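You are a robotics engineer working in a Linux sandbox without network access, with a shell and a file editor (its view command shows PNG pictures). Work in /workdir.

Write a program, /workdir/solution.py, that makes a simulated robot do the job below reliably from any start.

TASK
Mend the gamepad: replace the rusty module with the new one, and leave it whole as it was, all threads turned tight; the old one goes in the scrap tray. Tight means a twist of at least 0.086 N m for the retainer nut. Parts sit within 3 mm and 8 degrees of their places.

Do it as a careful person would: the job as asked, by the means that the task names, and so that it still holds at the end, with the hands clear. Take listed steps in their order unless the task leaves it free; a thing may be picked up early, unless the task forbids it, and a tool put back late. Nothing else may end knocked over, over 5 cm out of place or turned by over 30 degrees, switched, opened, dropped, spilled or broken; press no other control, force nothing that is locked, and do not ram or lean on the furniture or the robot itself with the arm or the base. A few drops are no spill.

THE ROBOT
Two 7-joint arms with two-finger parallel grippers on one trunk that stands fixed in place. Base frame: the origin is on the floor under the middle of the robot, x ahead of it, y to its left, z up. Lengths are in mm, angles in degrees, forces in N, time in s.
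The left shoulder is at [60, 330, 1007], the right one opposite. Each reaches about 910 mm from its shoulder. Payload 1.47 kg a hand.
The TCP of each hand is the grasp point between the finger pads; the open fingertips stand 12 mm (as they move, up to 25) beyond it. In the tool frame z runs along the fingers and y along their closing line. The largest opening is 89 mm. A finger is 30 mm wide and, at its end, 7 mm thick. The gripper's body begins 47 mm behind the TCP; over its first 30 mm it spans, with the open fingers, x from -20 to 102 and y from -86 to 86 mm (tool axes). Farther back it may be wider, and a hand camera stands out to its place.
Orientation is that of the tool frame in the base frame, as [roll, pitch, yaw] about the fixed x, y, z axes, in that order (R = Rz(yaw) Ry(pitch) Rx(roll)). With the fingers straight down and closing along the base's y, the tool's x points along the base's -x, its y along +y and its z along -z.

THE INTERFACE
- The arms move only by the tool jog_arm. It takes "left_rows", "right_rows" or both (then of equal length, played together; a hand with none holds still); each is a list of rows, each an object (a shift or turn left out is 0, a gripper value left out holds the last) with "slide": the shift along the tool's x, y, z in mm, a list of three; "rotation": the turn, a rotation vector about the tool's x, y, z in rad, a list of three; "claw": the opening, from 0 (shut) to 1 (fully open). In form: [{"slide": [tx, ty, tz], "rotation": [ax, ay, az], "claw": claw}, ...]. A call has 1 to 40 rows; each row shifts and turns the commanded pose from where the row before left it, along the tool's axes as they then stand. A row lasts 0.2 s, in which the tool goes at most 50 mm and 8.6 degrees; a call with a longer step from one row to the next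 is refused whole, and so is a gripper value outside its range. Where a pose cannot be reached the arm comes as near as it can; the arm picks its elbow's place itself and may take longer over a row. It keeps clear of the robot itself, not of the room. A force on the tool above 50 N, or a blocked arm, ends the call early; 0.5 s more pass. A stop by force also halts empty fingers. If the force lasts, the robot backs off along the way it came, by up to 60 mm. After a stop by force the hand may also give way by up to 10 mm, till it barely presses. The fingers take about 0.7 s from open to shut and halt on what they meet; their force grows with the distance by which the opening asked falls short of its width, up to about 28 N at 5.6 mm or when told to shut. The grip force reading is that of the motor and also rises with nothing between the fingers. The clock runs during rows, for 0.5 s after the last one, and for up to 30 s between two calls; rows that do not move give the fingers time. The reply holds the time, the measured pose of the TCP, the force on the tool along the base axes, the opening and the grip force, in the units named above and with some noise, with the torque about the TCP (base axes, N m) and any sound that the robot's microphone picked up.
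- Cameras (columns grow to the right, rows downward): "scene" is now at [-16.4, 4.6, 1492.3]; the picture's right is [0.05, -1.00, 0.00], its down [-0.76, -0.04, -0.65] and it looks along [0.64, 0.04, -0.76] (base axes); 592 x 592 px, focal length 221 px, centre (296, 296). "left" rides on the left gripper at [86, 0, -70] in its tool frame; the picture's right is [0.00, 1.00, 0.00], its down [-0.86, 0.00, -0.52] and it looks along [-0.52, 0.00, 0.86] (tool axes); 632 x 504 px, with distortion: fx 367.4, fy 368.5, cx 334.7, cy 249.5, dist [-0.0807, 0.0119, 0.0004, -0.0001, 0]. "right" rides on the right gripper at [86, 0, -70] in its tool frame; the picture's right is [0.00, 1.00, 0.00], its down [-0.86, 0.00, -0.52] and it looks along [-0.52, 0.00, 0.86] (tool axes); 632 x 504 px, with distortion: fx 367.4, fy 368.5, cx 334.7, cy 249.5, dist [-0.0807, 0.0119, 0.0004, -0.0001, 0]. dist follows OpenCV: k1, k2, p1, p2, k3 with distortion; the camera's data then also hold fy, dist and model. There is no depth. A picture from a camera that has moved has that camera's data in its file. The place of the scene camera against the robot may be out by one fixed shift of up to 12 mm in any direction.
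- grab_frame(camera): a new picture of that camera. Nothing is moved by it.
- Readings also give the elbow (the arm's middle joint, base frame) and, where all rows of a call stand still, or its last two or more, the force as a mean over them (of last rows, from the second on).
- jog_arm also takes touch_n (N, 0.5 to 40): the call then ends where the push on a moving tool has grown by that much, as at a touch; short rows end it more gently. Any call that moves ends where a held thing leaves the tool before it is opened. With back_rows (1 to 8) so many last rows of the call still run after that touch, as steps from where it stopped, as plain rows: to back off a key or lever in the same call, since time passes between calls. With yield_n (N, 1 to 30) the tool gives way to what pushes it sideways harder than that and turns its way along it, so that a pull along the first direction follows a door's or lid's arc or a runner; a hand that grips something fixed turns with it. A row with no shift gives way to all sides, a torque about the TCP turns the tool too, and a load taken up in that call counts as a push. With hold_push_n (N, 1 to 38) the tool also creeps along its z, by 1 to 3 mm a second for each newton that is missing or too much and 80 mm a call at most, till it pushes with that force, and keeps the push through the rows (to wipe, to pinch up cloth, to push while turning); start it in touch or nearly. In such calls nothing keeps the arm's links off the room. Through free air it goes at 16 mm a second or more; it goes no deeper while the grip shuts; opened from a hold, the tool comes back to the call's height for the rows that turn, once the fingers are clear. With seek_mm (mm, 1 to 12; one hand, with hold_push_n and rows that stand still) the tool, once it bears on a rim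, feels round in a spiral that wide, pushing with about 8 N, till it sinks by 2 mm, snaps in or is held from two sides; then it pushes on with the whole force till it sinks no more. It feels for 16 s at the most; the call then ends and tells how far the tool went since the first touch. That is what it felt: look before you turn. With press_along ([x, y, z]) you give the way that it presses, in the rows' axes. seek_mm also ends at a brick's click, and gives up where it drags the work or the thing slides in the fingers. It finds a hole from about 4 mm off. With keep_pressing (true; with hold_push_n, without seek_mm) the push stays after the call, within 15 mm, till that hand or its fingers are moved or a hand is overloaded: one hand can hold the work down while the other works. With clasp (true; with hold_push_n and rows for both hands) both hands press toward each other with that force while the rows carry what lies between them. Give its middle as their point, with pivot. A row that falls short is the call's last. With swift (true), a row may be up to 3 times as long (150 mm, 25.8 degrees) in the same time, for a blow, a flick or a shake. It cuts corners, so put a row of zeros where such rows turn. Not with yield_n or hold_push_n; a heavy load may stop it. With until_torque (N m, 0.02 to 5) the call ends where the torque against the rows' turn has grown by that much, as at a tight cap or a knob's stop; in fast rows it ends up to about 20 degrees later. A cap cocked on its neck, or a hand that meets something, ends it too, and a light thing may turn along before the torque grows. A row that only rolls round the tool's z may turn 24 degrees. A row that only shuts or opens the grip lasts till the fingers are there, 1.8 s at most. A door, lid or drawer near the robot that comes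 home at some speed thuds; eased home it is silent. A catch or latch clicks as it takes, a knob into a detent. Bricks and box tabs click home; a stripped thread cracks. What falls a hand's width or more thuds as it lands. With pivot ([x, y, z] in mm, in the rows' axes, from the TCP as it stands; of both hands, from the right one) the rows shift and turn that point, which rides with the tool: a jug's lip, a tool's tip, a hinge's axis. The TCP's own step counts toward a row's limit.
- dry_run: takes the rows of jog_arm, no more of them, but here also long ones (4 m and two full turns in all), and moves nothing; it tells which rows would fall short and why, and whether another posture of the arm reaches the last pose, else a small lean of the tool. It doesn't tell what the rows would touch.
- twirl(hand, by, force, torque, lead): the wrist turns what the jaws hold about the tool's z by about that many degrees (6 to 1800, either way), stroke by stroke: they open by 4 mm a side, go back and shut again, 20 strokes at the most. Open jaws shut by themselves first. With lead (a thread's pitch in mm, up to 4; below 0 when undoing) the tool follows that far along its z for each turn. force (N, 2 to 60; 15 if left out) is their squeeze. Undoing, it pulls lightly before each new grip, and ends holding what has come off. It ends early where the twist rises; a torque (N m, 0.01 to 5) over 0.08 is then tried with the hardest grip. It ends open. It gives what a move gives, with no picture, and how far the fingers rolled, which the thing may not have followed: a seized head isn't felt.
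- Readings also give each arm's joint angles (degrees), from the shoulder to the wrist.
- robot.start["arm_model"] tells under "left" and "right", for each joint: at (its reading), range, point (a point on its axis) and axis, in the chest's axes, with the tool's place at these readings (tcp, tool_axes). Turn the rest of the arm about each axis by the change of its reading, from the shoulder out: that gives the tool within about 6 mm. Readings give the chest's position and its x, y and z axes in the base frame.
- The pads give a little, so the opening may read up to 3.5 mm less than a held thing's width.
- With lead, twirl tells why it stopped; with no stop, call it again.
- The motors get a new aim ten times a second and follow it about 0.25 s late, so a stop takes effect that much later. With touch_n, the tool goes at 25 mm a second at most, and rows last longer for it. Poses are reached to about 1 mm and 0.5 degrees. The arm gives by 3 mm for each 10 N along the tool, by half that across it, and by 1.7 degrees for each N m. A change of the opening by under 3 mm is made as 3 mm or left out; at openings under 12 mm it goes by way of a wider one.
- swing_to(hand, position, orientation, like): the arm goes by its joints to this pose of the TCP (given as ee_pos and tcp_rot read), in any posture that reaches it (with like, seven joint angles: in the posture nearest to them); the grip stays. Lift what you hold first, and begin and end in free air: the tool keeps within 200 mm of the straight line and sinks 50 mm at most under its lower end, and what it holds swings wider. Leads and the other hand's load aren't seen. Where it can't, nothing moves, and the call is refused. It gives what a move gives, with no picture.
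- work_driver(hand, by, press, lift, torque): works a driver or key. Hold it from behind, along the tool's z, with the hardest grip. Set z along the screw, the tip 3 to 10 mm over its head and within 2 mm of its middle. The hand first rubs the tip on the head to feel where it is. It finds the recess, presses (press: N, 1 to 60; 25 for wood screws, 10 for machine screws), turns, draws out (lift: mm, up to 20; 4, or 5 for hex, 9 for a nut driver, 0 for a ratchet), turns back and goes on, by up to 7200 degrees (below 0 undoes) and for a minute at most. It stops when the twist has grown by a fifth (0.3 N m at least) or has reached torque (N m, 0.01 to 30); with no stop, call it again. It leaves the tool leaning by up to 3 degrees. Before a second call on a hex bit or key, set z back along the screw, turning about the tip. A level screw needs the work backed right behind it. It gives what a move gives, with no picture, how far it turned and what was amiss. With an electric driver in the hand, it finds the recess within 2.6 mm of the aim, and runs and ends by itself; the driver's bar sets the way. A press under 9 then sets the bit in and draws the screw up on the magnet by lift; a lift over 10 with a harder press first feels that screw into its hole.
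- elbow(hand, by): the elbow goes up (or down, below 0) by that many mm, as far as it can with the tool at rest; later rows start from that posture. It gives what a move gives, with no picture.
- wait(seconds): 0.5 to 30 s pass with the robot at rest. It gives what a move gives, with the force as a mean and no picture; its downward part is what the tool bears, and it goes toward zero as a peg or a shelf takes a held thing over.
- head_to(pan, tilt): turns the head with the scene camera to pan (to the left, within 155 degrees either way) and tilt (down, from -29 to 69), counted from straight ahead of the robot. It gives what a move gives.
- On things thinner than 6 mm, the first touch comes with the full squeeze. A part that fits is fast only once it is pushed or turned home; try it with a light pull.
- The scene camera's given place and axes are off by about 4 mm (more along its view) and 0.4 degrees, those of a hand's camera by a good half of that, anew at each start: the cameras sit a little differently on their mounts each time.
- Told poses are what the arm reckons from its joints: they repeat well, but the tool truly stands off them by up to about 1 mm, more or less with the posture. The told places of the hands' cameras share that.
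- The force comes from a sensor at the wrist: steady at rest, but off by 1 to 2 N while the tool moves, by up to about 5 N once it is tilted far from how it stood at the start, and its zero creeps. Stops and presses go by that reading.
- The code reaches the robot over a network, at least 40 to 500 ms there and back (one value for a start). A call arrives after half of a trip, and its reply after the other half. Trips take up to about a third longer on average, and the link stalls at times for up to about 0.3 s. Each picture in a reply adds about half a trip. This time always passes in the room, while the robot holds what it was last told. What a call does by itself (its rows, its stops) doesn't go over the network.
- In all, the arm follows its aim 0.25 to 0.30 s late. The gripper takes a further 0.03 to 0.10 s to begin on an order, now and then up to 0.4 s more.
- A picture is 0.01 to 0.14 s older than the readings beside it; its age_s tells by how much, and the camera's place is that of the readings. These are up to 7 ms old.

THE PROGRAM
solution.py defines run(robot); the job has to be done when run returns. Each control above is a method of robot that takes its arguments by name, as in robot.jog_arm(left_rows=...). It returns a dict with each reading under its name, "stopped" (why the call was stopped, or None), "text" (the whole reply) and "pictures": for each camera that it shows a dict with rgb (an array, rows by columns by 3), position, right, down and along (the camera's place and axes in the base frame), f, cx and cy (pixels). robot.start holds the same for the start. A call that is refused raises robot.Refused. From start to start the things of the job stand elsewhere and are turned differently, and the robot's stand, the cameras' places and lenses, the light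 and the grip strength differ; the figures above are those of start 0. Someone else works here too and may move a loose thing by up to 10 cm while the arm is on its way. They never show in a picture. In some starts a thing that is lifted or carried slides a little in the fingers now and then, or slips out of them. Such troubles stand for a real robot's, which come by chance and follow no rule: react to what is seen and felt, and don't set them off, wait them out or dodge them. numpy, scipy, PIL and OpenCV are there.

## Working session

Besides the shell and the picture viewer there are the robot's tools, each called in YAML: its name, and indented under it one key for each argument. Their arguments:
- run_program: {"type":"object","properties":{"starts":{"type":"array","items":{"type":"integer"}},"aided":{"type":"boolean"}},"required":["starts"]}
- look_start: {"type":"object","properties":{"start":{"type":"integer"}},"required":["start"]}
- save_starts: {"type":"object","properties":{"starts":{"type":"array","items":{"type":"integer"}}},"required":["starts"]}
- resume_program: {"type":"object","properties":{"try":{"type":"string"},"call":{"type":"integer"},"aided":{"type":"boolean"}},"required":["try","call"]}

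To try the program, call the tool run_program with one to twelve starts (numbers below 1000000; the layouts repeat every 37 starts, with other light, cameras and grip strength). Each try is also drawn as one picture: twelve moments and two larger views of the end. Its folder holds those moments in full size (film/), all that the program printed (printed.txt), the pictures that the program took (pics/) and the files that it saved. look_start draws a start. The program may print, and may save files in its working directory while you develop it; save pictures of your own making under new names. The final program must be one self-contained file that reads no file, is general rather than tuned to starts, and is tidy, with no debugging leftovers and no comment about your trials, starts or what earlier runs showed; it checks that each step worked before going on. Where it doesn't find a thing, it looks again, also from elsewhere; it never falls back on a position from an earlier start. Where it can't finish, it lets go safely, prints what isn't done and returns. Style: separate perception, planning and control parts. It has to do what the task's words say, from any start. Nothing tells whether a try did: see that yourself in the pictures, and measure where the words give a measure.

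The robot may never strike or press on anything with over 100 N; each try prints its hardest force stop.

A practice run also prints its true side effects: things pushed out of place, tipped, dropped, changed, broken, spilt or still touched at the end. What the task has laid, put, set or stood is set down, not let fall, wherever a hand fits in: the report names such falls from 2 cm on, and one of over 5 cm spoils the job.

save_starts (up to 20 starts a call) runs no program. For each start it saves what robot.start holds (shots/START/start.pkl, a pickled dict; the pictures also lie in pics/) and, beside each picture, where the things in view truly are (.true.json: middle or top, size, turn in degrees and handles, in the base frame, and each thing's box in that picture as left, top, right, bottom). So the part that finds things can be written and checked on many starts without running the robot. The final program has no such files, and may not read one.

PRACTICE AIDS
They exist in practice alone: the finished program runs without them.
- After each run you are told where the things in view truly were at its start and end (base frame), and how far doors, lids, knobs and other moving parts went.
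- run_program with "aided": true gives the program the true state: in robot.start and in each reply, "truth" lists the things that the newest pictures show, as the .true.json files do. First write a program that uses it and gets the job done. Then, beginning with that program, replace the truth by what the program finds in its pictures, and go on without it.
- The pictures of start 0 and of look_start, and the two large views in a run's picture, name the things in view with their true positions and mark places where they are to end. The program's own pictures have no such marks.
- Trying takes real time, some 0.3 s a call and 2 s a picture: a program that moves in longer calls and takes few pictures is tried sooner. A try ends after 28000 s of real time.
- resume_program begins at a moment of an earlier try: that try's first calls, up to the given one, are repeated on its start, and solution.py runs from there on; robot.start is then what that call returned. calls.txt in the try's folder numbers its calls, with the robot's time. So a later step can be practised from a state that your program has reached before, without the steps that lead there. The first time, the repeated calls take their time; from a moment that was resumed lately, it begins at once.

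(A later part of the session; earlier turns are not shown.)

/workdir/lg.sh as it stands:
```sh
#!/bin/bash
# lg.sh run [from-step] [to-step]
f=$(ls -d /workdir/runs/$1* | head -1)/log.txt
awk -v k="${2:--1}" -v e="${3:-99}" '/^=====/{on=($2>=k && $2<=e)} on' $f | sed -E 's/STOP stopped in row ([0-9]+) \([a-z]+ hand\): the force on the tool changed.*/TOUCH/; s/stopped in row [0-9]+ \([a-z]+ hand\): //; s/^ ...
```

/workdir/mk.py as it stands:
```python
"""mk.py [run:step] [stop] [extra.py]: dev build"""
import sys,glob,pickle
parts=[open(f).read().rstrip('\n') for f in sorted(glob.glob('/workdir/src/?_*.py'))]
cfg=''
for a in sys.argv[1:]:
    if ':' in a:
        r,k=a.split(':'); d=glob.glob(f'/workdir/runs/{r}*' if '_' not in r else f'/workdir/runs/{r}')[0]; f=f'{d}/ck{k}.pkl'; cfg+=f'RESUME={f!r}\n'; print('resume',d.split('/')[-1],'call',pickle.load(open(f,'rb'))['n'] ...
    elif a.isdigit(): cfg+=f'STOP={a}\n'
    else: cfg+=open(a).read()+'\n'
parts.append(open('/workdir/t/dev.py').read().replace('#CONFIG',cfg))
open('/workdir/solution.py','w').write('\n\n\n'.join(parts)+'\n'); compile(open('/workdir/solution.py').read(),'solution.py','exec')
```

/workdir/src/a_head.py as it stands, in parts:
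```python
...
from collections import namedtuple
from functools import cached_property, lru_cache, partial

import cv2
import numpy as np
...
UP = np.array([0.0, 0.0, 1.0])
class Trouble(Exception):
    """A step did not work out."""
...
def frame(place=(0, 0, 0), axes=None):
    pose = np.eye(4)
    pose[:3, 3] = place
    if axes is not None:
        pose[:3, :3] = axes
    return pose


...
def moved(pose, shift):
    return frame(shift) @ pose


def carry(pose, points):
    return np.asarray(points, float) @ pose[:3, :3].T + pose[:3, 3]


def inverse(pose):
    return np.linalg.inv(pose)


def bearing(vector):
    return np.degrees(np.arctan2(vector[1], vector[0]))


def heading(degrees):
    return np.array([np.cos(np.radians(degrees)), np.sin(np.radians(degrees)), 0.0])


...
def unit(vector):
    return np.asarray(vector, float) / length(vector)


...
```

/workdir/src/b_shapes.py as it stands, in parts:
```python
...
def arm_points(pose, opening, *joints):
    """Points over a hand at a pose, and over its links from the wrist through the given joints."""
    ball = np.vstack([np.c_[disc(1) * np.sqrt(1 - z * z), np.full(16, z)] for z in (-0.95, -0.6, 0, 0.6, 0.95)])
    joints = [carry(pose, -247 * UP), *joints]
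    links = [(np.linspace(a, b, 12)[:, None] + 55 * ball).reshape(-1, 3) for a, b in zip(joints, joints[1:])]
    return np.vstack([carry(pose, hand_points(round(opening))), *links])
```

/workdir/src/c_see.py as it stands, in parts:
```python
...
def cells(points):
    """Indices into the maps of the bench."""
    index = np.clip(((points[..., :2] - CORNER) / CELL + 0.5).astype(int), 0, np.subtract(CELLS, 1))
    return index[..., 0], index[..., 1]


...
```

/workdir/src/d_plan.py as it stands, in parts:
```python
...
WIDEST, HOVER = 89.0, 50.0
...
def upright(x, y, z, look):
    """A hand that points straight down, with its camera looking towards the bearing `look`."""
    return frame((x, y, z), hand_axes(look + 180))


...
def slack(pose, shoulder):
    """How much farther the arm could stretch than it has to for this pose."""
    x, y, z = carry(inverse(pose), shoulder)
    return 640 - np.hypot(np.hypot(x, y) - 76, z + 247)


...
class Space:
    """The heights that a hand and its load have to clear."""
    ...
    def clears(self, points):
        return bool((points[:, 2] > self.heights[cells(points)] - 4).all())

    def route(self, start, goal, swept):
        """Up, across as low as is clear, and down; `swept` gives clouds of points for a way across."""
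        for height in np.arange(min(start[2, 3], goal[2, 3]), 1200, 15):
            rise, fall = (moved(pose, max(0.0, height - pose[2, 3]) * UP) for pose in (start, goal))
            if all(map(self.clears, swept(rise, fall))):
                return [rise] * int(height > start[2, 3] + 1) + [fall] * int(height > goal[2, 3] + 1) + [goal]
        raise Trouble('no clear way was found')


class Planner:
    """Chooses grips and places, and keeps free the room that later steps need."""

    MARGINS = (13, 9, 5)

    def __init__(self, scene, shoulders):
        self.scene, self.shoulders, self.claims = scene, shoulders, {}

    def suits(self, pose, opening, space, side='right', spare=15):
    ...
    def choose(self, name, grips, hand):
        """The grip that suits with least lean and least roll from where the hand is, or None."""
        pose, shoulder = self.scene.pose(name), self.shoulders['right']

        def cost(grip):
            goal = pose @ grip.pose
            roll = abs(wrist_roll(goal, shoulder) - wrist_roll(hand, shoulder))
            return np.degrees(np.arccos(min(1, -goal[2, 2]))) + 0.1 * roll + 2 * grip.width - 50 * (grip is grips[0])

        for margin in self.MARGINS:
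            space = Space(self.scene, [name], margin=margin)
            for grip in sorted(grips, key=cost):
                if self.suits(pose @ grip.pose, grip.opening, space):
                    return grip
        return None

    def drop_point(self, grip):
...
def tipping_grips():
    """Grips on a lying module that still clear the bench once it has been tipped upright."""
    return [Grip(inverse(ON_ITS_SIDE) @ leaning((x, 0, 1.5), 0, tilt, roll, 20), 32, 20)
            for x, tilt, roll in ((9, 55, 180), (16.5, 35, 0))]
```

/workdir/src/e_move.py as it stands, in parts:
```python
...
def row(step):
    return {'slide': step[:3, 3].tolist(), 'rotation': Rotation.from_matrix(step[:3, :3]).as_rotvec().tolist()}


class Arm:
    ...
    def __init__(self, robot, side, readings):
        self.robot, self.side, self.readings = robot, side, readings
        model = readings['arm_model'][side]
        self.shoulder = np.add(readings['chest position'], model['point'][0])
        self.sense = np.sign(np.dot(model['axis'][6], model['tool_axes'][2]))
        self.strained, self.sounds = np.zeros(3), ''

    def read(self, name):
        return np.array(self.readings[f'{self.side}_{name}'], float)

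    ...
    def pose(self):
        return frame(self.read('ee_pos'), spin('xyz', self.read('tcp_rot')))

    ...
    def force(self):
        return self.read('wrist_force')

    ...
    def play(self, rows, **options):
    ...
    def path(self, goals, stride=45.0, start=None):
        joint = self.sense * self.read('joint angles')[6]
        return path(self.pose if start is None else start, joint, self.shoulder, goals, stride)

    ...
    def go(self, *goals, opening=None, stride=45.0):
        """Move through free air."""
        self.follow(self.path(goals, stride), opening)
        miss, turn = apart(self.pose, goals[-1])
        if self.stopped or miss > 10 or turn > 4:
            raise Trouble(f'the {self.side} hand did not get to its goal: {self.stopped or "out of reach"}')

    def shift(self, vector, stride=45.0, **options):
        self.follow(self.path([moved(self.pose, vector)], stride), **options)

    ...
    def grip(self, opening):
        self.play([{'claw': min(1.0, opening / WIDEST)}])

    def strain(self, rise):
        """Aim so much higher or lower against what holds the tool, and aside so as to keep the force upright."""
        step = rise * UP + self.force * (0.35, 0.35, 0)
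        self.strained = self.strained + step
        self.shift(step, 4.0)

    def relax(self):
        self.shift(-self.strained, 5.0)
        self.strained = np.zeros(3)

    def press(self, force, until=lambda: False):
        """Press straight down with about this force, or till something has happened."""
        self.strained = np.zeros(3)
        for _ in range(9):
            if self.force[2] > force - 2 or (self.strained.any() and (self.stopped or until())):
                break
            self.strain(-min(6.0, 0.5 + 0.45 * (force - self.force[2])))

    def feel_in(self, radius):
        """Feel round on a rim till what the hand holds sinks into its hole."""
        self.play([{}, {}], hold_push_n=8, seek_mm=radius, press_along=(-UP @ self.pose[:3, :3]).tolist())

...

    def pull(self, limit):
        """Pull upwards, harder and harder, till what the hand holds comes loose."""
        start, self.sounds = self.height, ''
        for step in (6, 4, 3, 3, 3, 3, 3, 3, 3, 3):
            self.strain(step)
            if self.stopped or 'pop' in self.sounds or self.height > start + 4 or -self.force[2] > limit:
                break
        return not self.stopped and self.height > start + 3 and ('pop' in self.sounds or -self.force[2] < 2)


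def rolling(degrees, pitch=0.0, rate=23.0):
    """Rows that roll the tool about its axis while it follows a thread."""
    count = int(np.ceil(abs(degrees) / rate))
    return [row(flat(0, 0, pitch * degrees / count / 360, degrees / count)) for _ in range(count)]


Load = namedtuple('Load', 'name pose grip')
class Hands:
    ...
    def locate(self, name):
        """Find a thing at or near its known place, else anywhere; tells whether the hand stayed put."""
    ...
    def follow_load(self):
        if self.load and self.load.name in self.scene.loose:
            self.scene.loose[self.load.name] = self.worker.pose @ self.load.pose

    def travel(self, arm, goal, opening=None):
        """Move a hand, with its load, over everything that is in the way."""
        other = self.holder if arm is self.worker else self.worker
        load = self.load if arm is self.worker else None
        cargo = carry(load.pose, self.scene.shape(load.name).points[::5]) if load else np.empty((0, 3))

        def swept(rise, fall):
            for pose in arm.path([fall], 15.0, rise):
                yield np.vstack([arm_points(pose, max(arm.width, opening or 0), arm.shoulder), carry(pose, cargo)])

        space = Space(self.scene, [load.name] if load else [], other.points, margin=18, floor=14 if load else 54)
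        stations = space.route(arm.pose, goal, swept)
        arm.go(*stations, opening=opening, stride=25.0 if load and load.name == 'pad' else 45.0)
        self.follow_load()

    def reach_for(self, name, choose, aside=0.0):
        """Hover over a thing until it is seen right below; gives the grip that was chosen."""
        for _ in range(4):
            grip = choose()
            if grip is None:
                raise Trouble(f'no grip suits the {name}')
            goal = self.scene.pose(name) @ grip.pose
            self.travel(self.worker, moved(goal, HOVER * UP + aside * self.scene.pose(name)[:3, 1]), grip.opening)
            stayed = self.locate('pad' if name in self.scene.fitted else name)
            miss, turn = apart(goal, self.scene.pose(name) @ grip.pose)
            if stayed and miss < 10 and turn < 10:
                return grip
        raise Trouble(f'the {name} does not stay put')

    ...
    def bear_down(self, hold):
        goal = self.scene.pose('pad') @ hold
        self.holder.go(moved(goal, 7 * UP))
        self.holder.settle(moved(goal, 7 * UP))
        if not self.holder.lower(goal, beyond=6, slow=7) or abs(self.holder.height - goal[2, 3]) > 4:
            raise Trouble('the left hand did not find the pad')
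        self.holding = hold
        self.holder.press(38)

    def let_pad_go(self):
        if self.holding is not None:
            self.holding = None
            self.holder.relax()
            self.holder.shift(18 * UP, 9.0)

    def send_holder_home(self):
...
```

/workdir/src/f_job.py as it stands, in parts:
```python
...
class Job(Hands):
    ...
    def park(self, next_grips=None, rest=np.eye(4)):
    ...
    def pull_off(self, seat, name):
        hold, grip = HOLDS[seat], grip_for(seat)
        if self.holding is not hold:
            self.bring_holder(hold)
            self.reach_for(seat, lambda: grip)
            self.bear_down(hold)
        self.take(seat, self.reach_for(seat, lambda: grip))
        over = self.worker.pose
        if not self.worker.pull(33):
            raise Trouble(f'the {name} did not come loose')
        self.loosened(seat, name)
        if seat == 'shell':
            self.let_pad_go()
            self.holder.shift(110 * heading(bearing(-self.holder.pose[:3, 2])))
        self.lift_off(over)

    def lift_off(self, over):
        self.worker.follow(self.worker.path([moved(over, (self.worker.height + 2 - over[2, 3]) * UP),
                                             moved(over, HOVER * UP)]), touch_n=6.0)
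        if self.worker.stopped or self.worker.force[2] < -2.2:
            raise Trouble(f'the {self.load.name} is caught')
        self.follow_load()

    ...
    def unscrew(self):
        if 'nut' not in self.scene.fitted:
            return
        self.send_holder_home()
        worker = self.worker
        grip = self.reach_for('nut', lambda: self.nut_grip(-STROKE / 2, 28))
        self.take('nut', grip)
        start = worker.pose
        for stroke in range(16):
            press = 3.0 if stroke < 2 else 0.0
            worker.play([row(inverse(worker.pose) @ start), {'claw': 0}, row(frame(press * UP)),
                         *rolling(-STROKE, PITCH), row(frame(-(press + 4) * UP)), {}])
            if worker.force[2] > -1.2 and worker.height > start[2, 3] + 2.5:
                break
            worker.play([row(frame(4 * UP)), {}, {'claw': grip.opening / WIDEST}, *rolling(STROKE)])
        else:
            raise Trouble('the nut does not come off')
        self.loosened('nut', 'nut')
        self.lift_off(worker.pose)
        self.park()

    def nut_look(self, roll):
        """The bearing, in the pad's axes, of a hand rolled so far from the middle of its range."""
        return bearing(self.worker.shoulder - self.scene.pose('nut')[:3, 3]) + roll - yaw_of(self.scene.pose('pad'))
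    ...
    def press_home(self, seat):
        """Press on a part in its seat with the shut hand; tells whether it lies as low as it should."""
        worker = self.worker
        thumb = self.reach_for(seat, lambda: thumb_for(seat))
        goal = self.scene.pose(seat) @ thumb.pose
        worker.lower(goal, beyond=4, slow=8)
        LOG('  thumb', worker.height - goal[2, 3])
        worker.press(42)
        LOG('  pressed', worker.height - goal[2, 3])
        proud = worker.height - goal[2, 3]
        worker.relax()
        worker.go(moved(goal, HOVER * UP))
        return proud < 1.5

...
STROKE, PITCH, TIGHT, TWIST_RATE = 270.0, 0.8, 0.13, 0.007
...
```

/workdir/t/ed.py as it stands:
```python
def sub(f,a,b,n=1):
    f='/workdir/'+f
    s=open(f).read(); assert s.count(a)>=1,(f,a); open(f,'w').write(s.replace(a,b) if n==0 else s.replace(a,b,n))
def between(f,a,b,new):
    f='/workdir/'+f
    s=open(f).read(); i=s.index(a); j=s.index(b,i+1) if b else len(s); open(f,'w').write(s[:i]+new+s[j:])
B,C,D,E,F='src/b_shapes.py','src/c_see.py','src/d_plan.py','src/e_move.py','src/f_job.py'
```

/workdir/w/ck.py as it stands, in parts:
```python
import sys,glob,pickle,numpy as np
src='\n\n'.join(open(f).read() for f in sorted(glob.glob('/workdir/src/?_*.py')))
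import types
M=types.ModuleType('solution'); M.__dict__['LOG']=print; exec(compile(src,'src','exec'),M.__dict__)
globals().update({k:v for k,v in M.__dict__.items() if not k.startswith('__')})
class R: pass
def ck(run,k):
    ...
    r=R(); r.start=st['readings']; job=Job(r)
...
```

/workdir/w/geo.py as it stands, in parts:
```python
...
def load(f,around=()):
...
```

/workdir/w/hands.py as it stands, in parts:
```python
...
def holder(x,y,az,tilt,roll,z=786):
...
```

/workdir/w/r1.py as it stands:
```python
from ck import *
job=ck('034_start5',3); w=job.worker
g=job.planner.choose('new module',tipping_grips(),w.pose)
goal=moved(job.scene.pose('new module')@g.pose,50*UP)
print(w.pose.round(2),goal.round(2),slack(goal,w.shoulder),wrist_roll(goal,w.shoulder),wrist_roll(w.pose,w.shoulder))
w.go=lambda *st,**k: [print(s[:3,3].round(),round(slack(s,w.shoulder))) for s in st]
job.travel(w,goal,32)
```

```bash
cd /workdir && for s in 2 3 7; do echo "#### $s"; grep -n -e 'bear_down' -e 'pull>' -e MISHAP -e '=====' runs/034_start$s/log.txt | sed -E 's/persist>//; s/ t [0-9.]+ / /' | cut -c1-190 | head -50; done
```

```text
#### 2
1:===== 0 find the things call 0
17:===== 1 put the pad to hand call 11
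30:===== 2 gauge the bench call 20
43:===== 3 stand the new module up call 32
72:===== 4 take off the left cap call 53
78:58 take_off>pull_off>bear_down>go L [595.7, -210.8, 811.6] F [-3.8, -0.1, 3.4] Mz 0.22 w 0.0  
79:59 take_off>pull_off>bear_down>lower L [595.7, -210.8, 803.3] F [-3.8, -0.1, 4.4] Mz 0.23 w 0.0 STOP stopped in row 10 (left hand): the force on the tool changed by as muc 
80:60 bear_down>press>strain>shift L [595.6, -210.6, 802.6] F [-5.2, 2.0, 10.5] Mz 0.22 w 0.0  
81:61 bear_down>press>strain>shift L [595.5, -210.6, 802.3] F [-4.7, 1.6, 15.9] Mz 0.22 w 0.0  
82:62 bear_down>press>strain>shift L [595.4, -210.6, 801.8] F [-4.3, 2.5, 20.8] Mz 0.19 w 0.0  
83:63 bear_down>press>strain>shift L [595.2, -210.7, 801.1] F [-5.5, 3.8, 27.1] Mz 0.2 w 0.0  
84:64 bear_down>press>strain>shift L [595.0, -210.6, 800.8] F [-4.6, 3.1, 31.4] Mz 0.2 w 0.0  
85:65 bear_down>press>strain>shift L [594.9, -210.6, 800.6] F [-2.4, 1.2, 33.3] Mz 0.16 w 0.0  
86:66 bear_down>press>strain>shift L [594.9, -210.6, 800.5] F [-2.0, 1.4, 34.9] Mz 0.14 w 0.0  
87:67 bear_down>press>strain>shift L [594.7, -210.5, 802.0] F [-4.6, 0.9, 6.2] Mz 0.25 w 0.0 STOP stopped in row 2 (left hand): the arm was blocked (hand on something o stops so far: 1 
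95:72 pull_off>pull>strain>shift R [636.9, -194.5, 820.8] F [0.7, -0.5, -8.1] Mz 0.02 w 18.7  stops so far: 1 
97:73 pull_off>pull>strain>shift R [637.1, -194.7, 824.2] F [0.2, -1.0, -10.1] Mz 0.02 w 18.7  stops so far: 1 
98:MISHAP the left cap did not come loose
116:86 take_off>pull_off>bear_down>go L [596.8, -210.4, 810.9] F [-4.0, -0.1, 3.5] Mz 0.23 w 0.0  stops so far: 1 
117:87 take_off>pull_off>bear_down>lower L [596.8, -209.9, 803.3] F [-4.0, -0.1, 4.4] Mz 0.23 w 0.0 STOP stopped in row 8 (left hand): the force on the tool changed by as much stops so far: 
118:88 bear_down>press>strain>shift L [596.6, -210.0, 802.8] F [-3.7, 0.9, 9.9] Mz 0.22 w 0.0  stops so far: 1 
119:89 bear_down>press>strain>shift L [596.5, -210.0, 802.3] F [-5.0, 2.8, 15.5] Mz 0.22 w 0.0  stops so far: 1 
120:90 bear_down>press>strain>shift L [596.5, -210.0, 801.7] F [-4.2, 2.8, 21.0] Mz 0.19 w 0.0  stops so far: 1 
121:91 bear_down>press>strain>shift L [596.3, -209.9, 801.3] F [-4.5, 4.6, 27.1] Mz 0.17 w 0.0  stops so far: 1 
122:92 bear_down>press>strain>shift L [596.3, -210.0, 801.0] F [-4.5, 3.3, 31.4] Mz 0.2 w 0.0  stops so far: 1 
123:93 bear_down>press>strain>shift L [596.2, -209.9, 800.8] F [-2.2, 1.1, 33.1] Mz 0.2 w 0.0  stops so far: 1 
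124:94 bear_down>press>strain>shift L [596.2, -209.9, 800.6] F [-1.8, 1.5, 35.2] Mz 0.15 w 0.0  stops so far: 1 
125:95 bear_down>press>strain>shift L [595.8, -209.6, 802.1] F [-5.0, 0.9, 6.5] Mz 0.21 w 0.0 STOP stopped in row 2 (left hand): the arm was blocked (hand on something o stops so far: 2 
132:100 pull_off>pull>strain>shift R [637.5, -194.0, 819.3] F [0.6, -0.2, -8.6] Mz 0.03 w 18.7  stops so far: 2 
134:101 pull_off>pull>strain>shift R [638.2, -193.7, 823.2] F [0.9, -1.3, -10.2] Mz 0.02 w 18.7  stops so far: 2 
135:MISHAP the left cap did not come loose
153:114 take_off>pull_off>bear_down>go L [598.2, -210.2, 811.0] F [-4.1, 0.4, 3.3] Mz 0.18 w 0.0  stops so far: 2 
154:115 take_off>pull_off>bear_down>lower L [598.5, -210.5, 803.2] F [-4.0, 0.1, 4.5] Mz 0.21 w 0.0 STOP stopped in row 8 (left hand): the force on the tool changed by as much stops so far: 
155:116 bear_down>press>strain>shift L [598.3, -210.3, 802.5] F [-3.6, 1.1, 9.7] Mz 0.2 w 0.0  stops so far: 2 
156:117 bear_down>press>strain>shift L [598.4, -210.2, 801.9] F [-4.8, 3.1, 15.3] Mz 0.2 w 0.0  stops so far: 2 
157:118 bear_down>press>strain>shift L [598.2, -210.2, 801.4] F [-4.3, 2.9, 20.9] Mz 0.21 w 0.0  stops so far: 2 
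158:119 bear_down>press>strain>shift L [598.2, -210.5, 801.1] F [-4.7, 3.1, 25.7] Mz 0.22 w 0.0  stops so far: 2 
159:120 bear_down>press>strain>shift L [598.0, -210.5, 800.7] F [-4.1, 3.1, 31.4] Mz 0.13 w 0.0  stops so far: 2 
160:121 bear_down>press>strain>shift L [597.7, -210.2, 800.4] F [-1.8, 1.1, 33.2] Mz 0.14 w 0.0  stops so far: 2 
161:122 bear_down>press>strain>shift L [597.7, -210.2, 800.1] F [-3.5, 3.1, 36.7] Mz 0.16 w 0.0  stops so far: 2 
168:127 pull_off>pull>strain>shift R [638.9, -192.6, 817.3] F [5.6, 5.0, -11.9] Mz 0.01 w 18.7  stops so far: 2 
169:128 pull_off>pull>strain>shift R [639.0, -192.5, 817.3] F [2.8, 3.2, -16.0] Mz 0.01 w 18.7  stops so far: 2 
170:129 pull_off>pull>strain>shift R [641.3, -189.4, 830.0] F [-0.5, 0.8, -0.5] Mz 0.01 w 18.7  heard: pop stops so far: 2 
177:===== 5 take off the right cap call 134
185:140 pull_off>pull>strain>shift R [616.9, -250.2, 821.0] F [1.1, 0.3, -8.3] Mz -0.01 w 18.7  stops so far: 2 
186:141 pull_off>pull>strain>shift R [618.1, -249.4, 824.4] F [0.7, -0.8, -9.9] Mz 0.02 w 18.7  stops so far: 2 
187:MISHAP the right cap did not come loose
205:154 take_off>pull_off>bear_down>go L [596.4, -211.0, 811.9] F [-4.1, 0.5, 3.1] Mz 0.16 w 0.0  stops so far: 2 
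206:155 take_off>pull_off>bear_down>lower L [595.9, -210.5, 803.6] F [-4.0, 0.3, 4.1] Mz 0.17 w 0.0 STOP stopped in row 10 (left hand): the force on the tool changed by as muc stops so far: 
207:156 bear_down>press>strain>shift L [595.8, -210.5, 803.1] F [-5.6, 2.6, 10.1] Mz 0.19 w 0.0  stops so far: 2 
#### 3
1:===== 0 find the things call 0
17:===== 1 put the pad to hand call 11
32:===== 2 gauge the bench call 22
45:===== 3 stand the new module up call 34
60:===== 4 take off the left cap call 44
66:49 take_off>pull_off>bear_down>go L [488.5, 44.4, 811.4] F [-0.6, 0.0, -0.3] Mz 0.01 w 0.0  
67:50 take_off>pull_off>bear_down>lower L [487.6, 44.6, 803.2] F [-0.7, 0.4, 0.6] Mz -0.02 w 0.0 STOP stopped in row 9 (left hand): the force on the tool changed by as much 
68:51 bear_down>press>strain>shift L [487.5, 44.4, 802.4] F [-4.3, 3.2, 11.3] Mz 0.0 w 0.0  
69:52 bear_down>press>strain>shift L [487.3, 44.4, 801.9] F [-5.7, 4.8, 21.0] Mz -0.03 w 0.0  
70:53 bear_down>press>strain>shift L [487.1, 44.4, 801.4] F [-4.2, 3.2, 30.8] Mz 0.0 w 0.0  
71:54 bear_down>press>strain>shift L [487.3, 44.4, 801.0] F [-3.8, 3.1, 36.0] Mz -0.01 w 0.0  
72:55 bear_down>press>strain>shift L [487.2, 44.5, 800.9] F [-1.7, 1.9, 37.0] Mz -0.01 w 0.0  
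79:60 pull_off>pull>strain>shift R [501.6, 86.0, 817.4] F [4.0, 4.3, -10.1] Mz -0.03 w 18.7  
81:61 pull_off>pull>strain>shift R [503.6, 88.7, 827.8] F [0.1, 0.3, -0.1] Mz -0.01 w 18.7  heard: pop 
88:===== 5 take off the right cap call 66
95:71 pull_off>pull>strain>shift R [532.6, 33.4, 819.8] F [1.4, -0.6, -9.3] Mz 0.0 w 18.7  
96:72 pull_off>pull>strain>shift R [533.0, 33.9, 823.2] F [1.8, -1.4, -12.0] Mz 0.02 w 18.7  
97:MISHAP the right cap did not come loose
114:85 take_off>pull_off>bear_down>go L [491.2, 44.6, 811.3] F [-0.4, 0.2, -0.3] Mz 0.0 w 0.0  
115:86 take_off>pull_off>bear_down>lower L [491.0, 44.7, 803.3] F [-0.5, 0.1, 0.6] Mz 0.02 w 0.0 STOP stopped in row 9 (left hand): the force on the tool changed by as much 
116:87 bear_down>press>strain>shift L [490.5, 44.6, 802.3] F [-2.6, 3.1, 11.4] Mz 0.0 w 0.0  
117:88 bear_down>press>strain>shift L [490.4, 44.6, 801.3] F [-5.9, 4.3, 21.4] Mz 0.12 w 0.0  
118:89 bear_down>press>strain>shift L [490.3, 44.6, 800.9] F [-4.2, 3.7, 29.6] Mz 0.1 w 0.0  
119:90 bear_down>press>strain>shift L [490.2, 44.5, 800.5] F [-4.5, 3.9, 36.4] Mz 0.06 w 0.0  
126:95 pull_off>pull>strain>shift R [534.4, 34.7, 818.9] F [4.0, 3.4, -7.2] Mz 0.0 w 18.7  
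127:96 pull_off>pull>strain>shift R [535.2, 35.5, 827.9] F [0.0, 0.5, 0.0] Mz 0.0 w 18.7  heard: pop 
134:===== 6 take off the cross call 101
142:107 pull_off>pull>strain>shift R [506.4, 117.5, 817.0] F [-0.7, -0.5, -0.9] Mz 0.01 w 22.1  heard: pop 
148:===== 7 take off the shell call 112
157:119 take_off>pull_off>bear_down>go L [490.1, 89.1, 819.8] F [-1.1, 0.8, -0.6] Mz 0.0 w 0.0  
158:120 take_off>pull_off>bear_down>lower L [490.8, 88.1, 813.0] F [0.1, 0.7, 0.2] Mz -0.03 w 0.0 STOP stopped in row 8 (left hand): the force on the tool changed by as much 
159:121 bear_down>press>strain>shift L [491.6, 88.3, 812.4] F [-2.9, 1.2, 11.0] Mz 0.05 w 0.0  
160:122 bear_down>press>strain>shift L [491.6, 88.2, 812.1] F [-5.3, 3.8, 21.1] Mz 0.09 w 0.0  
161:123 bear_down>press>strain>shift L [491.4, 88.3, 811.9] F [-7.4, 4.1, 31.8] Mz 0.09 w 0.0  
162:124 bear_down>press>strain>shift L [491.2, 88.3, 811.5] F [-3.1, 2.7, 35.3] Mz 0.04 w 0.0  
163:125 bear_down>press>strain>shift L [491.1, 88.3, 811.4] F [-2.3, 2.0, 37.9] Mz 0.06 w 0.0  
170:130 pull_off>pull>strain>shift R [527.0, 63.9, 786.2] F [4.3, 4.4, -11.2] Mz 0.06 w 58.1  
171:131 pull_off>pull>strain>shift R [527.4, 64.4, 792.8] F [0.0, -1.4, -9.1] Mz 0.05 w 58.1  heard: pop 
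180:===== 8 unscrew the nut call 139
260:MISHAP the nut did not come to rest on the bench
266:MISHAP the nut did not come to rest on the bench
272:MISHAP the nut did not come to rest on the bench
278:MISHAP the nut did not come to rest on the bench
#### 7
1:===== 0 find the things call 0
17:===== 1 put the pad to hand call 11
30:===== 2 gauge the bench call 20
43:===== 3 stand the new module up call 32
59:===== 4 take off the left cap call 43
65:48 take_off>pull_off>bear_down>go L [654.3, -177.0, 811.3] F [1.0, -0.2, -1.4] Mz 0.01 w 0.0  
66:49 take_off>pull_off>bear_down>lower L [655.0, -177.9, 803.5] F [1.2, -0.4, 0.0] Mz 0.02 w 0.0 STOP stopped in row 9 (left hand): the force on the tool changed by as much 
67:50 bear_down>press>strain>shift L [655.8, -178.5, 802.8] F [-2.2, 2.6, 6.0] Mz 0.05 w 0.0  
68:51 bear_down>press>strain>shift L [655.5, -178.4, 802.1] F [-2.2, 2.1, 10.5] Mz 0.0 w 0.0  
69:52 bear_down>press>strain>shift L [655.4, -178.4, 801.6] F [-4.1, 4.1, 16.6] Mz 0.03 w 0.0  
70:53 bear_down>press>strain>shift L [655.3, -178.3, 801.2] F [-4.9, 4.0, 21.2] Mz 0.06 w 0.0  
71:54 bear_down>press>strain>shift L [655.1, -178.3, 800.8] F [-1.9, 2.1, 25.6] Mz 0.0 w 0.0  
72:55 bear_down>press>strain>shift L [655.2, -178.2, 800.5] F [-3.6, 3.0, 31.5] Mz -0.01 w 0.0  
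73:56 bear_down>press>strain>shift L [655.3, -178.5, 802.1] F [-1.0, 1.3, 2.4] Mz 0.0 w 0.0 STOP stopped in row 2 (left hand): the arm was blocked (hand on something o stops so far: 1 
80:61 pull_off>pull>strain>shift R [693.5, -156.7, 819.1] F [0.9, -0.4, -6.8] Mz 0.02 w 18.8  stops so far: 1 
82:62 pull_off>pull>strain>shift R [694.0, -156.6, 823.2] F [1.1, -1.5, -9.7] Mz 0.02 w 18.8  stops so far: 1 
83:MISHAP the left cap did not come loose
101:75 take_off>pull_off>bear_down>go L [656.1, -177.2, 810.8] F [1.0, -0.4, -1.3] Mz 0.03 w 0.0  stops so far: 1 
102:76 take_off>pull_off>bear_down>lower L [655.8, -177.4, 803.5] F [1.3, -0.5, -0.4] Mz 0.05 w 0.0 STOP stopped in row 9 (left hand): the force on the tool changed by as much stops so far: 
103:77 bear_down>press>strain>shift L [655.8, -177.5, 803.0] F [-2.2, 2.8, 6.0] Mz 0.06 w 0.0  stops so far: 1 
104:78 bear_down>press>strain>shift L [655.8, -177.6, 802.4] F [-3.5, 3.8, 11.7] Mz 0.03 w 0.0  stops so far: 1 
105:79 bear_down>press>strain>shift L [655.7, -177.5, 802.0] F [-4.3, 3.6, 16.5] Mz 0.07 w 0.0  stops so far: 1 
106:80 bear_down>press>strain>shift L [655.5, -177.3, 801.6] F [-3.0, 3.0, 20.8] Mz 0.02 w 0.0  stops so far: 1 
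107:81 bear_down>press>strain>shift L [655.3, -177.3, 801.3] F [-4.2, 3.5, 26.0] Mz 0.01 w 0.0  stops so far: 1 
108:82 bear_down>press>strain>shift L [655.2, -177.3, 800.9] F [-3.4, 3.0, 31.3] Mz 0.04 w 0.0  stops so far: 1 
109:83 bear_down>press>strain>shift L [655.3, -177.3, 802.1] F [-0.8, 1.1, 1.8] Mz 0.03 w 0.0 STOP stopped in row 2 (left hand): the arm was blocked (hand on something o stops so far: 2 
119:90 pull_off>pull>strain>shift R [694.4, -155.7, 819.5] F [1.0, -1.1, -7.7] Mz 0.03 w 18.8  stops so far: 2 
121:91 pull_off>pull>strain>shift R [694.7, -156.1, 823.5] F [0.8, -1.4, -9.5] Mz 0.01 w 18.8  stops so far: 2 
122:MISHAP the left cap did not come loose
140:104 take_off>pull_off>bear_down>go L [657.8, -176.9, 811.1] F [1.0, -0.4, -0.9] Mz 0.03 w 0.0  stops so far: 2 
141:105 take_off>pull_off>bear_down>settle L [656.0, -176.6, 810.8] F [1.0, -0.3, -1.1] Mz 0.02 w 0.0  stops so far: 2 
142:106 take_off>pull_off>bear_down>settle L [657.2, -177.2, 810.8] F [1.3, -0.3, -0.9] Mz 0.03 w 0.0  stops so far: 2 
143:107 take_off>pull_off>bear_down>settle L [655.5, -177.5, 810.7] F [1.2, -0.4, -1.3] Mz 0.03 w 0.0  stops so far: 2 
144:108 take_off>pull_off>bear_down>settle L [656.6, -176.9, 810.9] F [1.3, -0.4, -1.4] Mz 0.03 w 0.0  stops so far: 2 
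145:109 take_off>pull_off>bear_down>lower L [656.9, -176.9, 803.3] F [1.2, -0.4, -0.2] Mz 0.05 w 0.0 STOP stopped in row 9 (left hand): the force on the tool changed by as much stops so far:
146:110 bear_down>press>strain>shift L [657.1, -177.1, 802.8] F [-2.6, 2.3, 6.4] Mz 0.1 w 0.0  stops so far: 2 
147:111 bear_down>press>strain>shift L [656.9, -177.1, 802.2] F [-3.4, 2.9, 10.9] Mz 0.1 w 0.0  stops so far: 2 
148:112 bear_down>press>strain>shift L [656.9, -177.0, 801.9] F [-4.3, 3.7, 16.4] Mz 0.05 w 0.0  stops so far: 2 
149:113 bear_down>press>strain>shift L [656.7, -176.9, 801.5] F [-2.7, 2.6, 20.5] Mz 0.0 w 0.0  stops so far: 2 
150:114 bear_down>press>strain>shift L [656.6, -177.1, 801.0] F [-4.3, 3.3, 26.4] Mz 0.04 w 0.0  stops so far: 2 
151:115 bear_down>press>strain>shift L [656.5, -177.0, 800.6] F [-2.7, 2.4, 30.2] Mz -0.02 w 0.0  stops so far: 2 
152:116 bear_down>press>strain>shift L [656.7, -177.1, 802.1] F [-0.8, 1.0, 2.7] Mz 0.04 w 0.0 STOP stopped in row 3 (left hand): the arm was blocked (hand on something o stops so far: 3 
160:121 pull_off>pull>strain>shift R [695.6, -155.0, 820.1] F [2.1, -0.8, -7.5] Mz 0.03 w 18.8  stops so far: 3 
162:122 pull_off>pull>strain>shift R [695.9, -154.8, 823.9] F [1.8, -1.2, -9.3] Mz 0.03 w 18.8  stops so far: 3 
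163:MISHAP the left cap did not come loose
181:135 take_off>pull_off>bear_down>go L [657.7, -175.8, 809.2] F [1.0, -0.4, -0.9] Mz 0.03 w 0.0  stops so far: 3 
182:136 take_off>pull_off>bear_down>settle L [658.4, -177.3, 811.4] F [0.8, -0.3, -0.9] Mz 0.03 w 0.0  stops so far: 3 
183:137 take_off>pull_off>bear_down>settle L [658.3, -175.8, 811.2] F [1.2, -0.5, -1.1] Mz 0.04 w 0.0  stops so far: 3 
184:138 take_off>pull_off>bear_down>lower L [658.6, -176.0, 803.3] F [1.2, -0.2, 0.1] Mz 0.02 w 0.0 STOP stopped in row 9 (left hand): the force on the tool changed by as much stops so far: 
185:139 bear_down>press>strain>shift L [659.2, -176.6, 802.6] F [-1.5, 2.2, 6.1] Mz 0.04 w 0.0  stops so far: 3 
```

```bash
cd /workdir/w && python3 r1.py; cd ..; ./lg.sh 034_start5 3 3 | head -20; cat w/p1.py
```

```text
[[ 3.000e-02 -1.000e+00 -0.000e+00  5.909e+02]
 [-1.000e+00 -3.000e-02  0.000e+00 -1.142e+02]
 [-0.000e+00  0.000e+00 -1.000e+00  9.701e+02]
 [ 0.000e+00  0.000e+00  0.000e+00  1.000e+00]] [[-2.7000e-01  9.4000e-01  1.9000e-01  4.9276e+02]
 [ 7.7000e-01  3.3000e-01 -5.4000e-01  1.0857e+02]
 [-5.7000e-01 -0.0000e+00 -8.2000e-01  8.2114e+02]
 [ 0.0000e+00  0.0000e+00  0.0000e+00  1.0000e+00]] 20.444875697796647 120.47937755640928 290.40539459333036
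[ 591. -114. 1016.] 81
[ 493.  109. 1016.] -20
[493. 109. 821.] 20
===== 3 stand the new module up call 32
33 travel>go R [496.0 95.5 1014.8] F [-0.2 -0.1 0.0] Mz 0.02 w 31.6  right hand out of reach approached as far as the arm can: row 26 (row 26: the arm
MISHAP the right hand did not get to its goal: out of reach
35 relax>shift R [496.2 95.2 1015.1] F [-0.1 -0.3 0.0] Mz 0.02 w 31.6  
36 recover>grip R [496.2 95.2 1015.1] F [-0.1 -0.2 0.0] Mz 0.02 w 41.6  
37 recover>shift R [494.1 93.7 1024.2] F [-0.2 -0.2 -0.3] Mz 0.03 w 41.6  right hand out of reach approached as far as the arm can: row 2 (row 2: the 
38 travel>go R [491.7 96.5 1021.1] F [-0.4 0.0 -0.2] Mz 0.04 w 31.6  right hand out of reach approached as far as the arm can: row 1 (row 1: the arm i
MISHAP the right hand did not get to its goal: out of reach
40 relax>shift R [491.8 96.4 1021.1] F [-0.4 0.0 -0.3] Mz 0.04 w 32.0  
41 recover>grip R [491.8 96.4 1021.1] F [-0.4 0.1 -0.3] Mz 0.03 w 41.6  
42 recover>shift R [489.4 95.1 1029.7] F [-0.3 -0.1 -0.3] Mz 0.03 w 42.0  right hand out of reach approached as far as the arm can: row 2 (row 2: the 
43 travel>go R [489.4 95.6 1027.0] F [-0.4 -0.6 -0.3] Mz 0.05 w 32.0  right hand out of reach approached as far as the arm can: row 1 (row 1: the arm 
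MISHAP the right hand did not get to its goal: out of reach
45 relax>shift R [489.4 95.6 1027.1] F [-0.5 -0.4 -0.3] Mz 0.05 w 32.0  
46 recover>grip R [489.4 95.6 1027.1] F [-0.5 -0.4 -0.4] Mz 0.06 w 42.0  
47 recover>shift R [489.4 95.3 1029.8] F [0.0 -0.2 -0.2] Mz 0.01 w 42.0  right hand out of reach approached as far as the arm can: row 1 (row 1: the a
48 travel>go R [489.3 95.3 1029.1] F [-0.4 -0.1 -0.3] Mz 0.04 w 32.0  right hand out of reach approached as far as the arm can: row 1 (row 1: the arm 
MISHAP the right hand did not get to its goal: out of reach
Traceback (most recent call last):
from m3 import *
import pickle
MAPS=pickle.load(open('/workdir/w/maps.pkl','rb'))
LEAF={0:(727,197),3:(763,233),4:(763,162),11:(727,197),14:(692,162),15:(692,162),23:(727,56),36:(727,56)}
def synth(s):
    T=truth(f'start{s}'); S=Scene()
    if s in MAPS: m=MAPS[s]
    elif s==16: m=MAPS[34]
    elif s==27: m=MAPS[26]
    elif 'leaflet' not in T: m=MAPS[21]
    else:
        l=np.array(T['leaflet'][0][:2]); k=min(LEAF,key=lambda k:abs((l-LEAF[k]).sum())+.3*length(l-LEAF[k])); d=np.round((l-LEAF[k])/CELL).astype(int)
        m=[np.roll(a,tuple(d),(0,1)) for a in MAPS[k]]
    S.extent,S.bare,S.heights=m
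    c,y=T['gamepad body']; S.loose['pad']=flat(*c[:2],740,y)
    c,y=T['scrap tray']; S.loose['tray']=flat(*c[:2],740,y)
    c,y=T['module']; S.loose['new module']=flat(*c[:2],740,y+MY)@frame((-13,0,0))@ON_ITS_SIDE
    return S
MY=0
SH={'left':np.array([60,330,1007.]),'right':np.array([60,-330,1007.])}
if __name__=='__main__':
  for r in sorted(glob.glob('/workdir/runs/022_start*'))[:4]:
    S=scene_of(r); print(r,bearing(S.loose['new module'][:3,2]),truth(r)['module'])
```

```bash
cd /workdir && PYTHONPATH=t python3 - <<'EOF'
from ed import *
between(D,'    def route(self','class Planner','''    def route(self, start, goal, shoulder, between, cloud):
        """Stations up, across and down, as low and as straight as is clear and within reach.

        `between` gives the poses along a list of stations, and `cloud` the points that move with a pose."""
        least = min(5.0, slack(start, shoulder), slack(goal, shoulder)) - 2

        def lifted(pose, height):
            poses = (moved(pose, rise * UP) for rise in np.arange(height - pose[2, 3], 0, -15))
            return next((high for high in poses if slack(high, shoulder) > least), pose)

        for extra, inwards in sorted(product(range(0, 420, 15), (0, 70, 140, 210)), key=sum):
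            ends = [lifted(pose, min(start[2, 3], goal[2, 3]) + extra) for pose in (start, goal)]
            inner = [moved(pose, inwards * heading(bearing(shoulder - pose[:3, 3]))) for pose in ends if inwards]
            way = [ends[0], *inner, ends[1]]
            if all(least < slack(pose, shoulder) < 440 and self.clears(cloud(pose)) for pose in between(way)):
                return [pose for pose in way if pose is not start and pose is not goal] + [goal]
        raise Trouble('no clear way was found')


''')
sub('src/a_head.py','from functools import cached_property, lru_cache, partial\n','from functools import cached_property, lru_cache, partial\nfrom itertools import product\n')
between(E,'        def swept(rise, fall):','        arm.go(*stations','''        def cloud(pose):
            return np.vstack([arm_points(pose, max(arm.width, opening or 0), arm.shoulder), carry(pose, cargo)])

        space = Space(self.scene, [load.name] if load else [], other.points, margin=18, floor=14 if load else 54)
        stations = space.route(arm.pose, goal, arm.shoulder, lambda way: arm.path(way[1:], 15.0, way[0]), cloud)
''')
sub(E,"self.strained, self.sounds = np.zeros(3), ''","self.tare, self.pressing, self.sounds = np.zeros(3), None, ''")
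sub(E,"return self.read('wrist_force')","return self.read('wrist_force') - self.tare")
sub(E,'''"out of reach"}')
''','''"out of reach"}')
        self.tare = self.read('wrist_force')
''')
between(E,'    def strain(self, rise):','    def feel_in','''    def strain(self, rise):
        """Aim so much higher or lower against what holds the tool, and aside so as to keep the force upright."""
        step = rise * UP + self.force * (0.35, 0.35, 0)
        self.shift(step, 4.0)
        return step

    def press(self):
        """Press straight down as hard as the arm may, and keep that up until it is told to let up."""
        if self.pressing is None:
            self.pressing = unit(sum(self.strain(-3.5) for _ in range(4)))
        self.play([{}] * 6, hold_push_n=38, press_along=(self.pressing @ self.pose[:3, :3]).tolist(), keep_pressing=True)

    def let_up(self):
        if self.pressing is not None:
            way, start, self.pressing = self.pressing, self.height, None
            for _ in range(4):
                if self.height < start + 8:
                    self.shift(-20 * way, 7.0)

''')
between(E,'    def pull(self, limit):','def rolling','''    def pull(self, limit):
        """Pull upwards, harder and harder; tells whether what the hand holds came loose."""
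        start, strained, self.sounds = self.height, 0, ''
        for step in (6, 4, 3, 3, 3, 3, 3, 3, 3, 3):
            strained += self.strain(step)
            if self.stopped:
                return False
            if self.height > start + 3 and ('pop' in self.sounds or -self.force[2] < 2):
                return True
            if self.height > start + 9 or -self.force[2] > limit:
                break
        self.shift(-strained, 5.0)
        return False


''')
sub(E,"self.holder.press(38)","self.holder.press()")
sub(E,'''            self.holder.relax()
            self.holder.shift(18 * UP, 9.0)
''','''            self.holder.let_up()
''')
sub(F,'''        over = self.worker.pose
''','''        if self.holder.force[2] < 25:
            self.holder.press()
        over = self.worker.pose
''')
sub(F,"worker.press(42)","worker.press()")
sub(F,'''        worker.relax()
        worker.go(moved(goal, HOVER * UP))''','''        worker.let_up()
        worker.go(moved(goal, HOVER * UP))''')
sub(F,'''        worker.relax()
        self.follow_load()''','''        worker.let_up()
        self.follow_load()''')
between(F,'        for stroke in range(16):','        else:\n            raise Trouble(\'the nut does not come off','''        for stroke in range(16):
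            trial = 4.0 * (stroke >= 5)
            worker.play([row(inverse(worker.pose) @ start), {'claw': 0}, row(frame(3 * UP)),
                         *rolling(-STROKE, PITCH), row(frame(-(3 + trial) * UP)), {}])
            if trial and worker.force[2] > -1.2 and worker.height > start[2, 3] + 2.5:
                break
            worker.play([row(frame(trial * UP)), {}, {'claw': grip.opening / WIDEST}, *rolling(STROKE)])
''')
sub(F,'''        self.lift_off(worker.pose)
        self.park()

    def nut_look''','''        self.lift_off(worker.pose)
        self.locate('pad')
        self.park()

    def nut_look''')
EOF
cd w && python3 r1.py; cd .. && python3 mk.py
```

```text
[[ 3.000e-02 -1.000e+00 -0.000e+00  5.909e+02]
 [-1.000e+00 -3.000e-02  0.000e+00 -1.142e+02]
 [-0.000e+00  0.000e+00 -1.000e+00  9.701e+02]
 [ 0.000e+00  0.000e+00  0.000e+00  1.000e+00]] [[-2.7000e-01  9.4000e-01  1.9000e-01  4.9276e+02]
 [ 7.7000e-01  3.3000e-01 -5.4000e-01  1.0857e+02]
 [-5.7000e-01 -0.0000e+00 -8.2000e-01  8.2114e+02]
 [ 0.0000e+00  0.0000e+00  0.0000e+00  1.0000e+00]] 20.444875697796647 120.47937755640928 290.40539459333036Traceback (most recent call last):
  File "/workdir/w/r1.py", line 7, in <module>
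    job.travel(w,goal,32)
    ~~~~~~~~~~^^^^^^^^^^^
  File "src", line 1151, in travel
  File "src", line 808, in route
solution.Trouble: no clear way was found
```

```bash
cd /workdir/w && cat > r2.py <<'EOF'
from ck import *
job=ck('034_start5',3); w=job.worker
g=job.planner.choose('new module',tipping_grips(),w.pose)
goal=moved(job.scene.pose('new module')@g.pose,50*UP)
for margin in (18,13,9,5):
  sp=Space(job.scene,[],job.holder.points,margin=margin,floor=54)
  for dz in (0,30,60):
    P=arm_points(moved(goal,dz*UP),89,w.shoulder); bad=P[P[:,2]<sp.heights[cells(P)]-4]
    print(margin,dz,len(bad),bad[:2].round(),sp.heights[cells(bad[:2])].round(), carry(inverse(moved(goal,dz*UP)),bad[:2]).round())
print(job.holder.pose[:3,3],job.holder.read('elbow'))
EOF
python3 r2.py
```

```text
18 0 26 [[554. 165. 844.]
 [565. 156. 858.]] [862. 865.] [[ 13.  77. -37.]
 [ -4.  84. -42.]]
18 30 17 [[560. 170. 878.]
 [571. 161. 892.]] [883. 898.] [[ 13.  84. -42.]
 [ -4.  92. -47.]]
18 60 7 [[566. 175. 912.]
 [577. 167. 926.]] [926. 932.] [[ 13.  92. -47.]
 [ -4.  99. -52.]]
13 0 18 [[563. 163. 853.]
 [560. 170. 848.]] [865. 862.] [[  4.  84. -42.]
 [ 13.  84. -42.]]
13 30 7 [[566. 175. 882.]
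 [577. 167. 896.]] [904. 910.] [[ 13.  92. -47.]
 [ -4.  99. -52.]]
13 60 1 [[572. 180. 916.]] [926.] [[ 13.  99. -52.]]
9 0 13 [[569. 168. 857.]
 [562. 177. 857.]] [875. 865.] [[  4.  92. -47.]
 [ 13.  88. -53.]]
9 30 4 [[566. 175. 882.]
 [575. 173. 891.]] [891. 910.] [[ 13.  92. -47.]
 [  4.  99. -52.]]
9 60 0 [] [] []
5 0 7 [[566. 175. 852.]
 [577. 167. 866.]] [875. 875.] [[ 13.  92. -47.]
 [ -4.  99. -52.]]
5 30 1 [[572. 180. 886.]] [897.] [[ 13.  99. -52.]]
5 60 0 [] [] []
[ 389.7  420.3 1109.9] [ -23.8  336.1 1292.9]
```

```bash
cd /workdir && PYTHONPATH=t python3 - <<'EOF'
from ed import *
between(E,'        def cloud(pose):','    def reach_for','''        def cloud(pose):
            return np.vstack([arm_points(pose, arm.width if opening is None else opening, arm.shoulder), carry(pose, cargo)])

        for margin in (18, 10, 4):
            space = Space(self.scene, [load.name] if load else [], other.points, margin, 14 if load else 54)
            stations = space.route(arm.pose, goal, arm.shoulder, lambda way: arm.path(way[1:], 15.0, way[0]), cloud)
            if stations:
                arm.go(*stations, opening=opening, stride=25.0 if load and load.name == 'pad' else 45.0)
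                return self.follow_load()
        raise Trouble('no clear way was found')

''')
sub(D,"""[goal]
        raise Trouble('no clear way was found')""","""[goal]
        return None""")
EOF
cd w && time python3 r1.py; cd .. && python3 mk.py
```

```text
[[ 3.000e-02 -1.000e+00 -0.000e+00  5.909e+02]
 [-1.000e+00 -3.000e-02  0.000e+00 -1.142e+02]
 [-0.000e+00  0.000e+00 -1.000e+00  9.701e+02]
 [ 0.000e+00  0.000e+00  0.000e+00  1.000e+00]] [[-2.7000e-01  9.4000e-01  1.9000e-01  4.9276e+02]
 [ 7.7000e-01  3.3000e-01 -5.4000e-01  1.0857e+02]
 [-5.7000e-01 -0.0000e+00 -8.2000e-01  8.2114e+02]
 [ 0.0000e+00  0.0000e+00  0.0000e+00  1.0000e+00]] 20.444875697796647 120.47937755640928 290.40539459333036
[493. 109. 821.] 20
real	0m1.670s
user	0m1.793s
sys	0m0.055s
```

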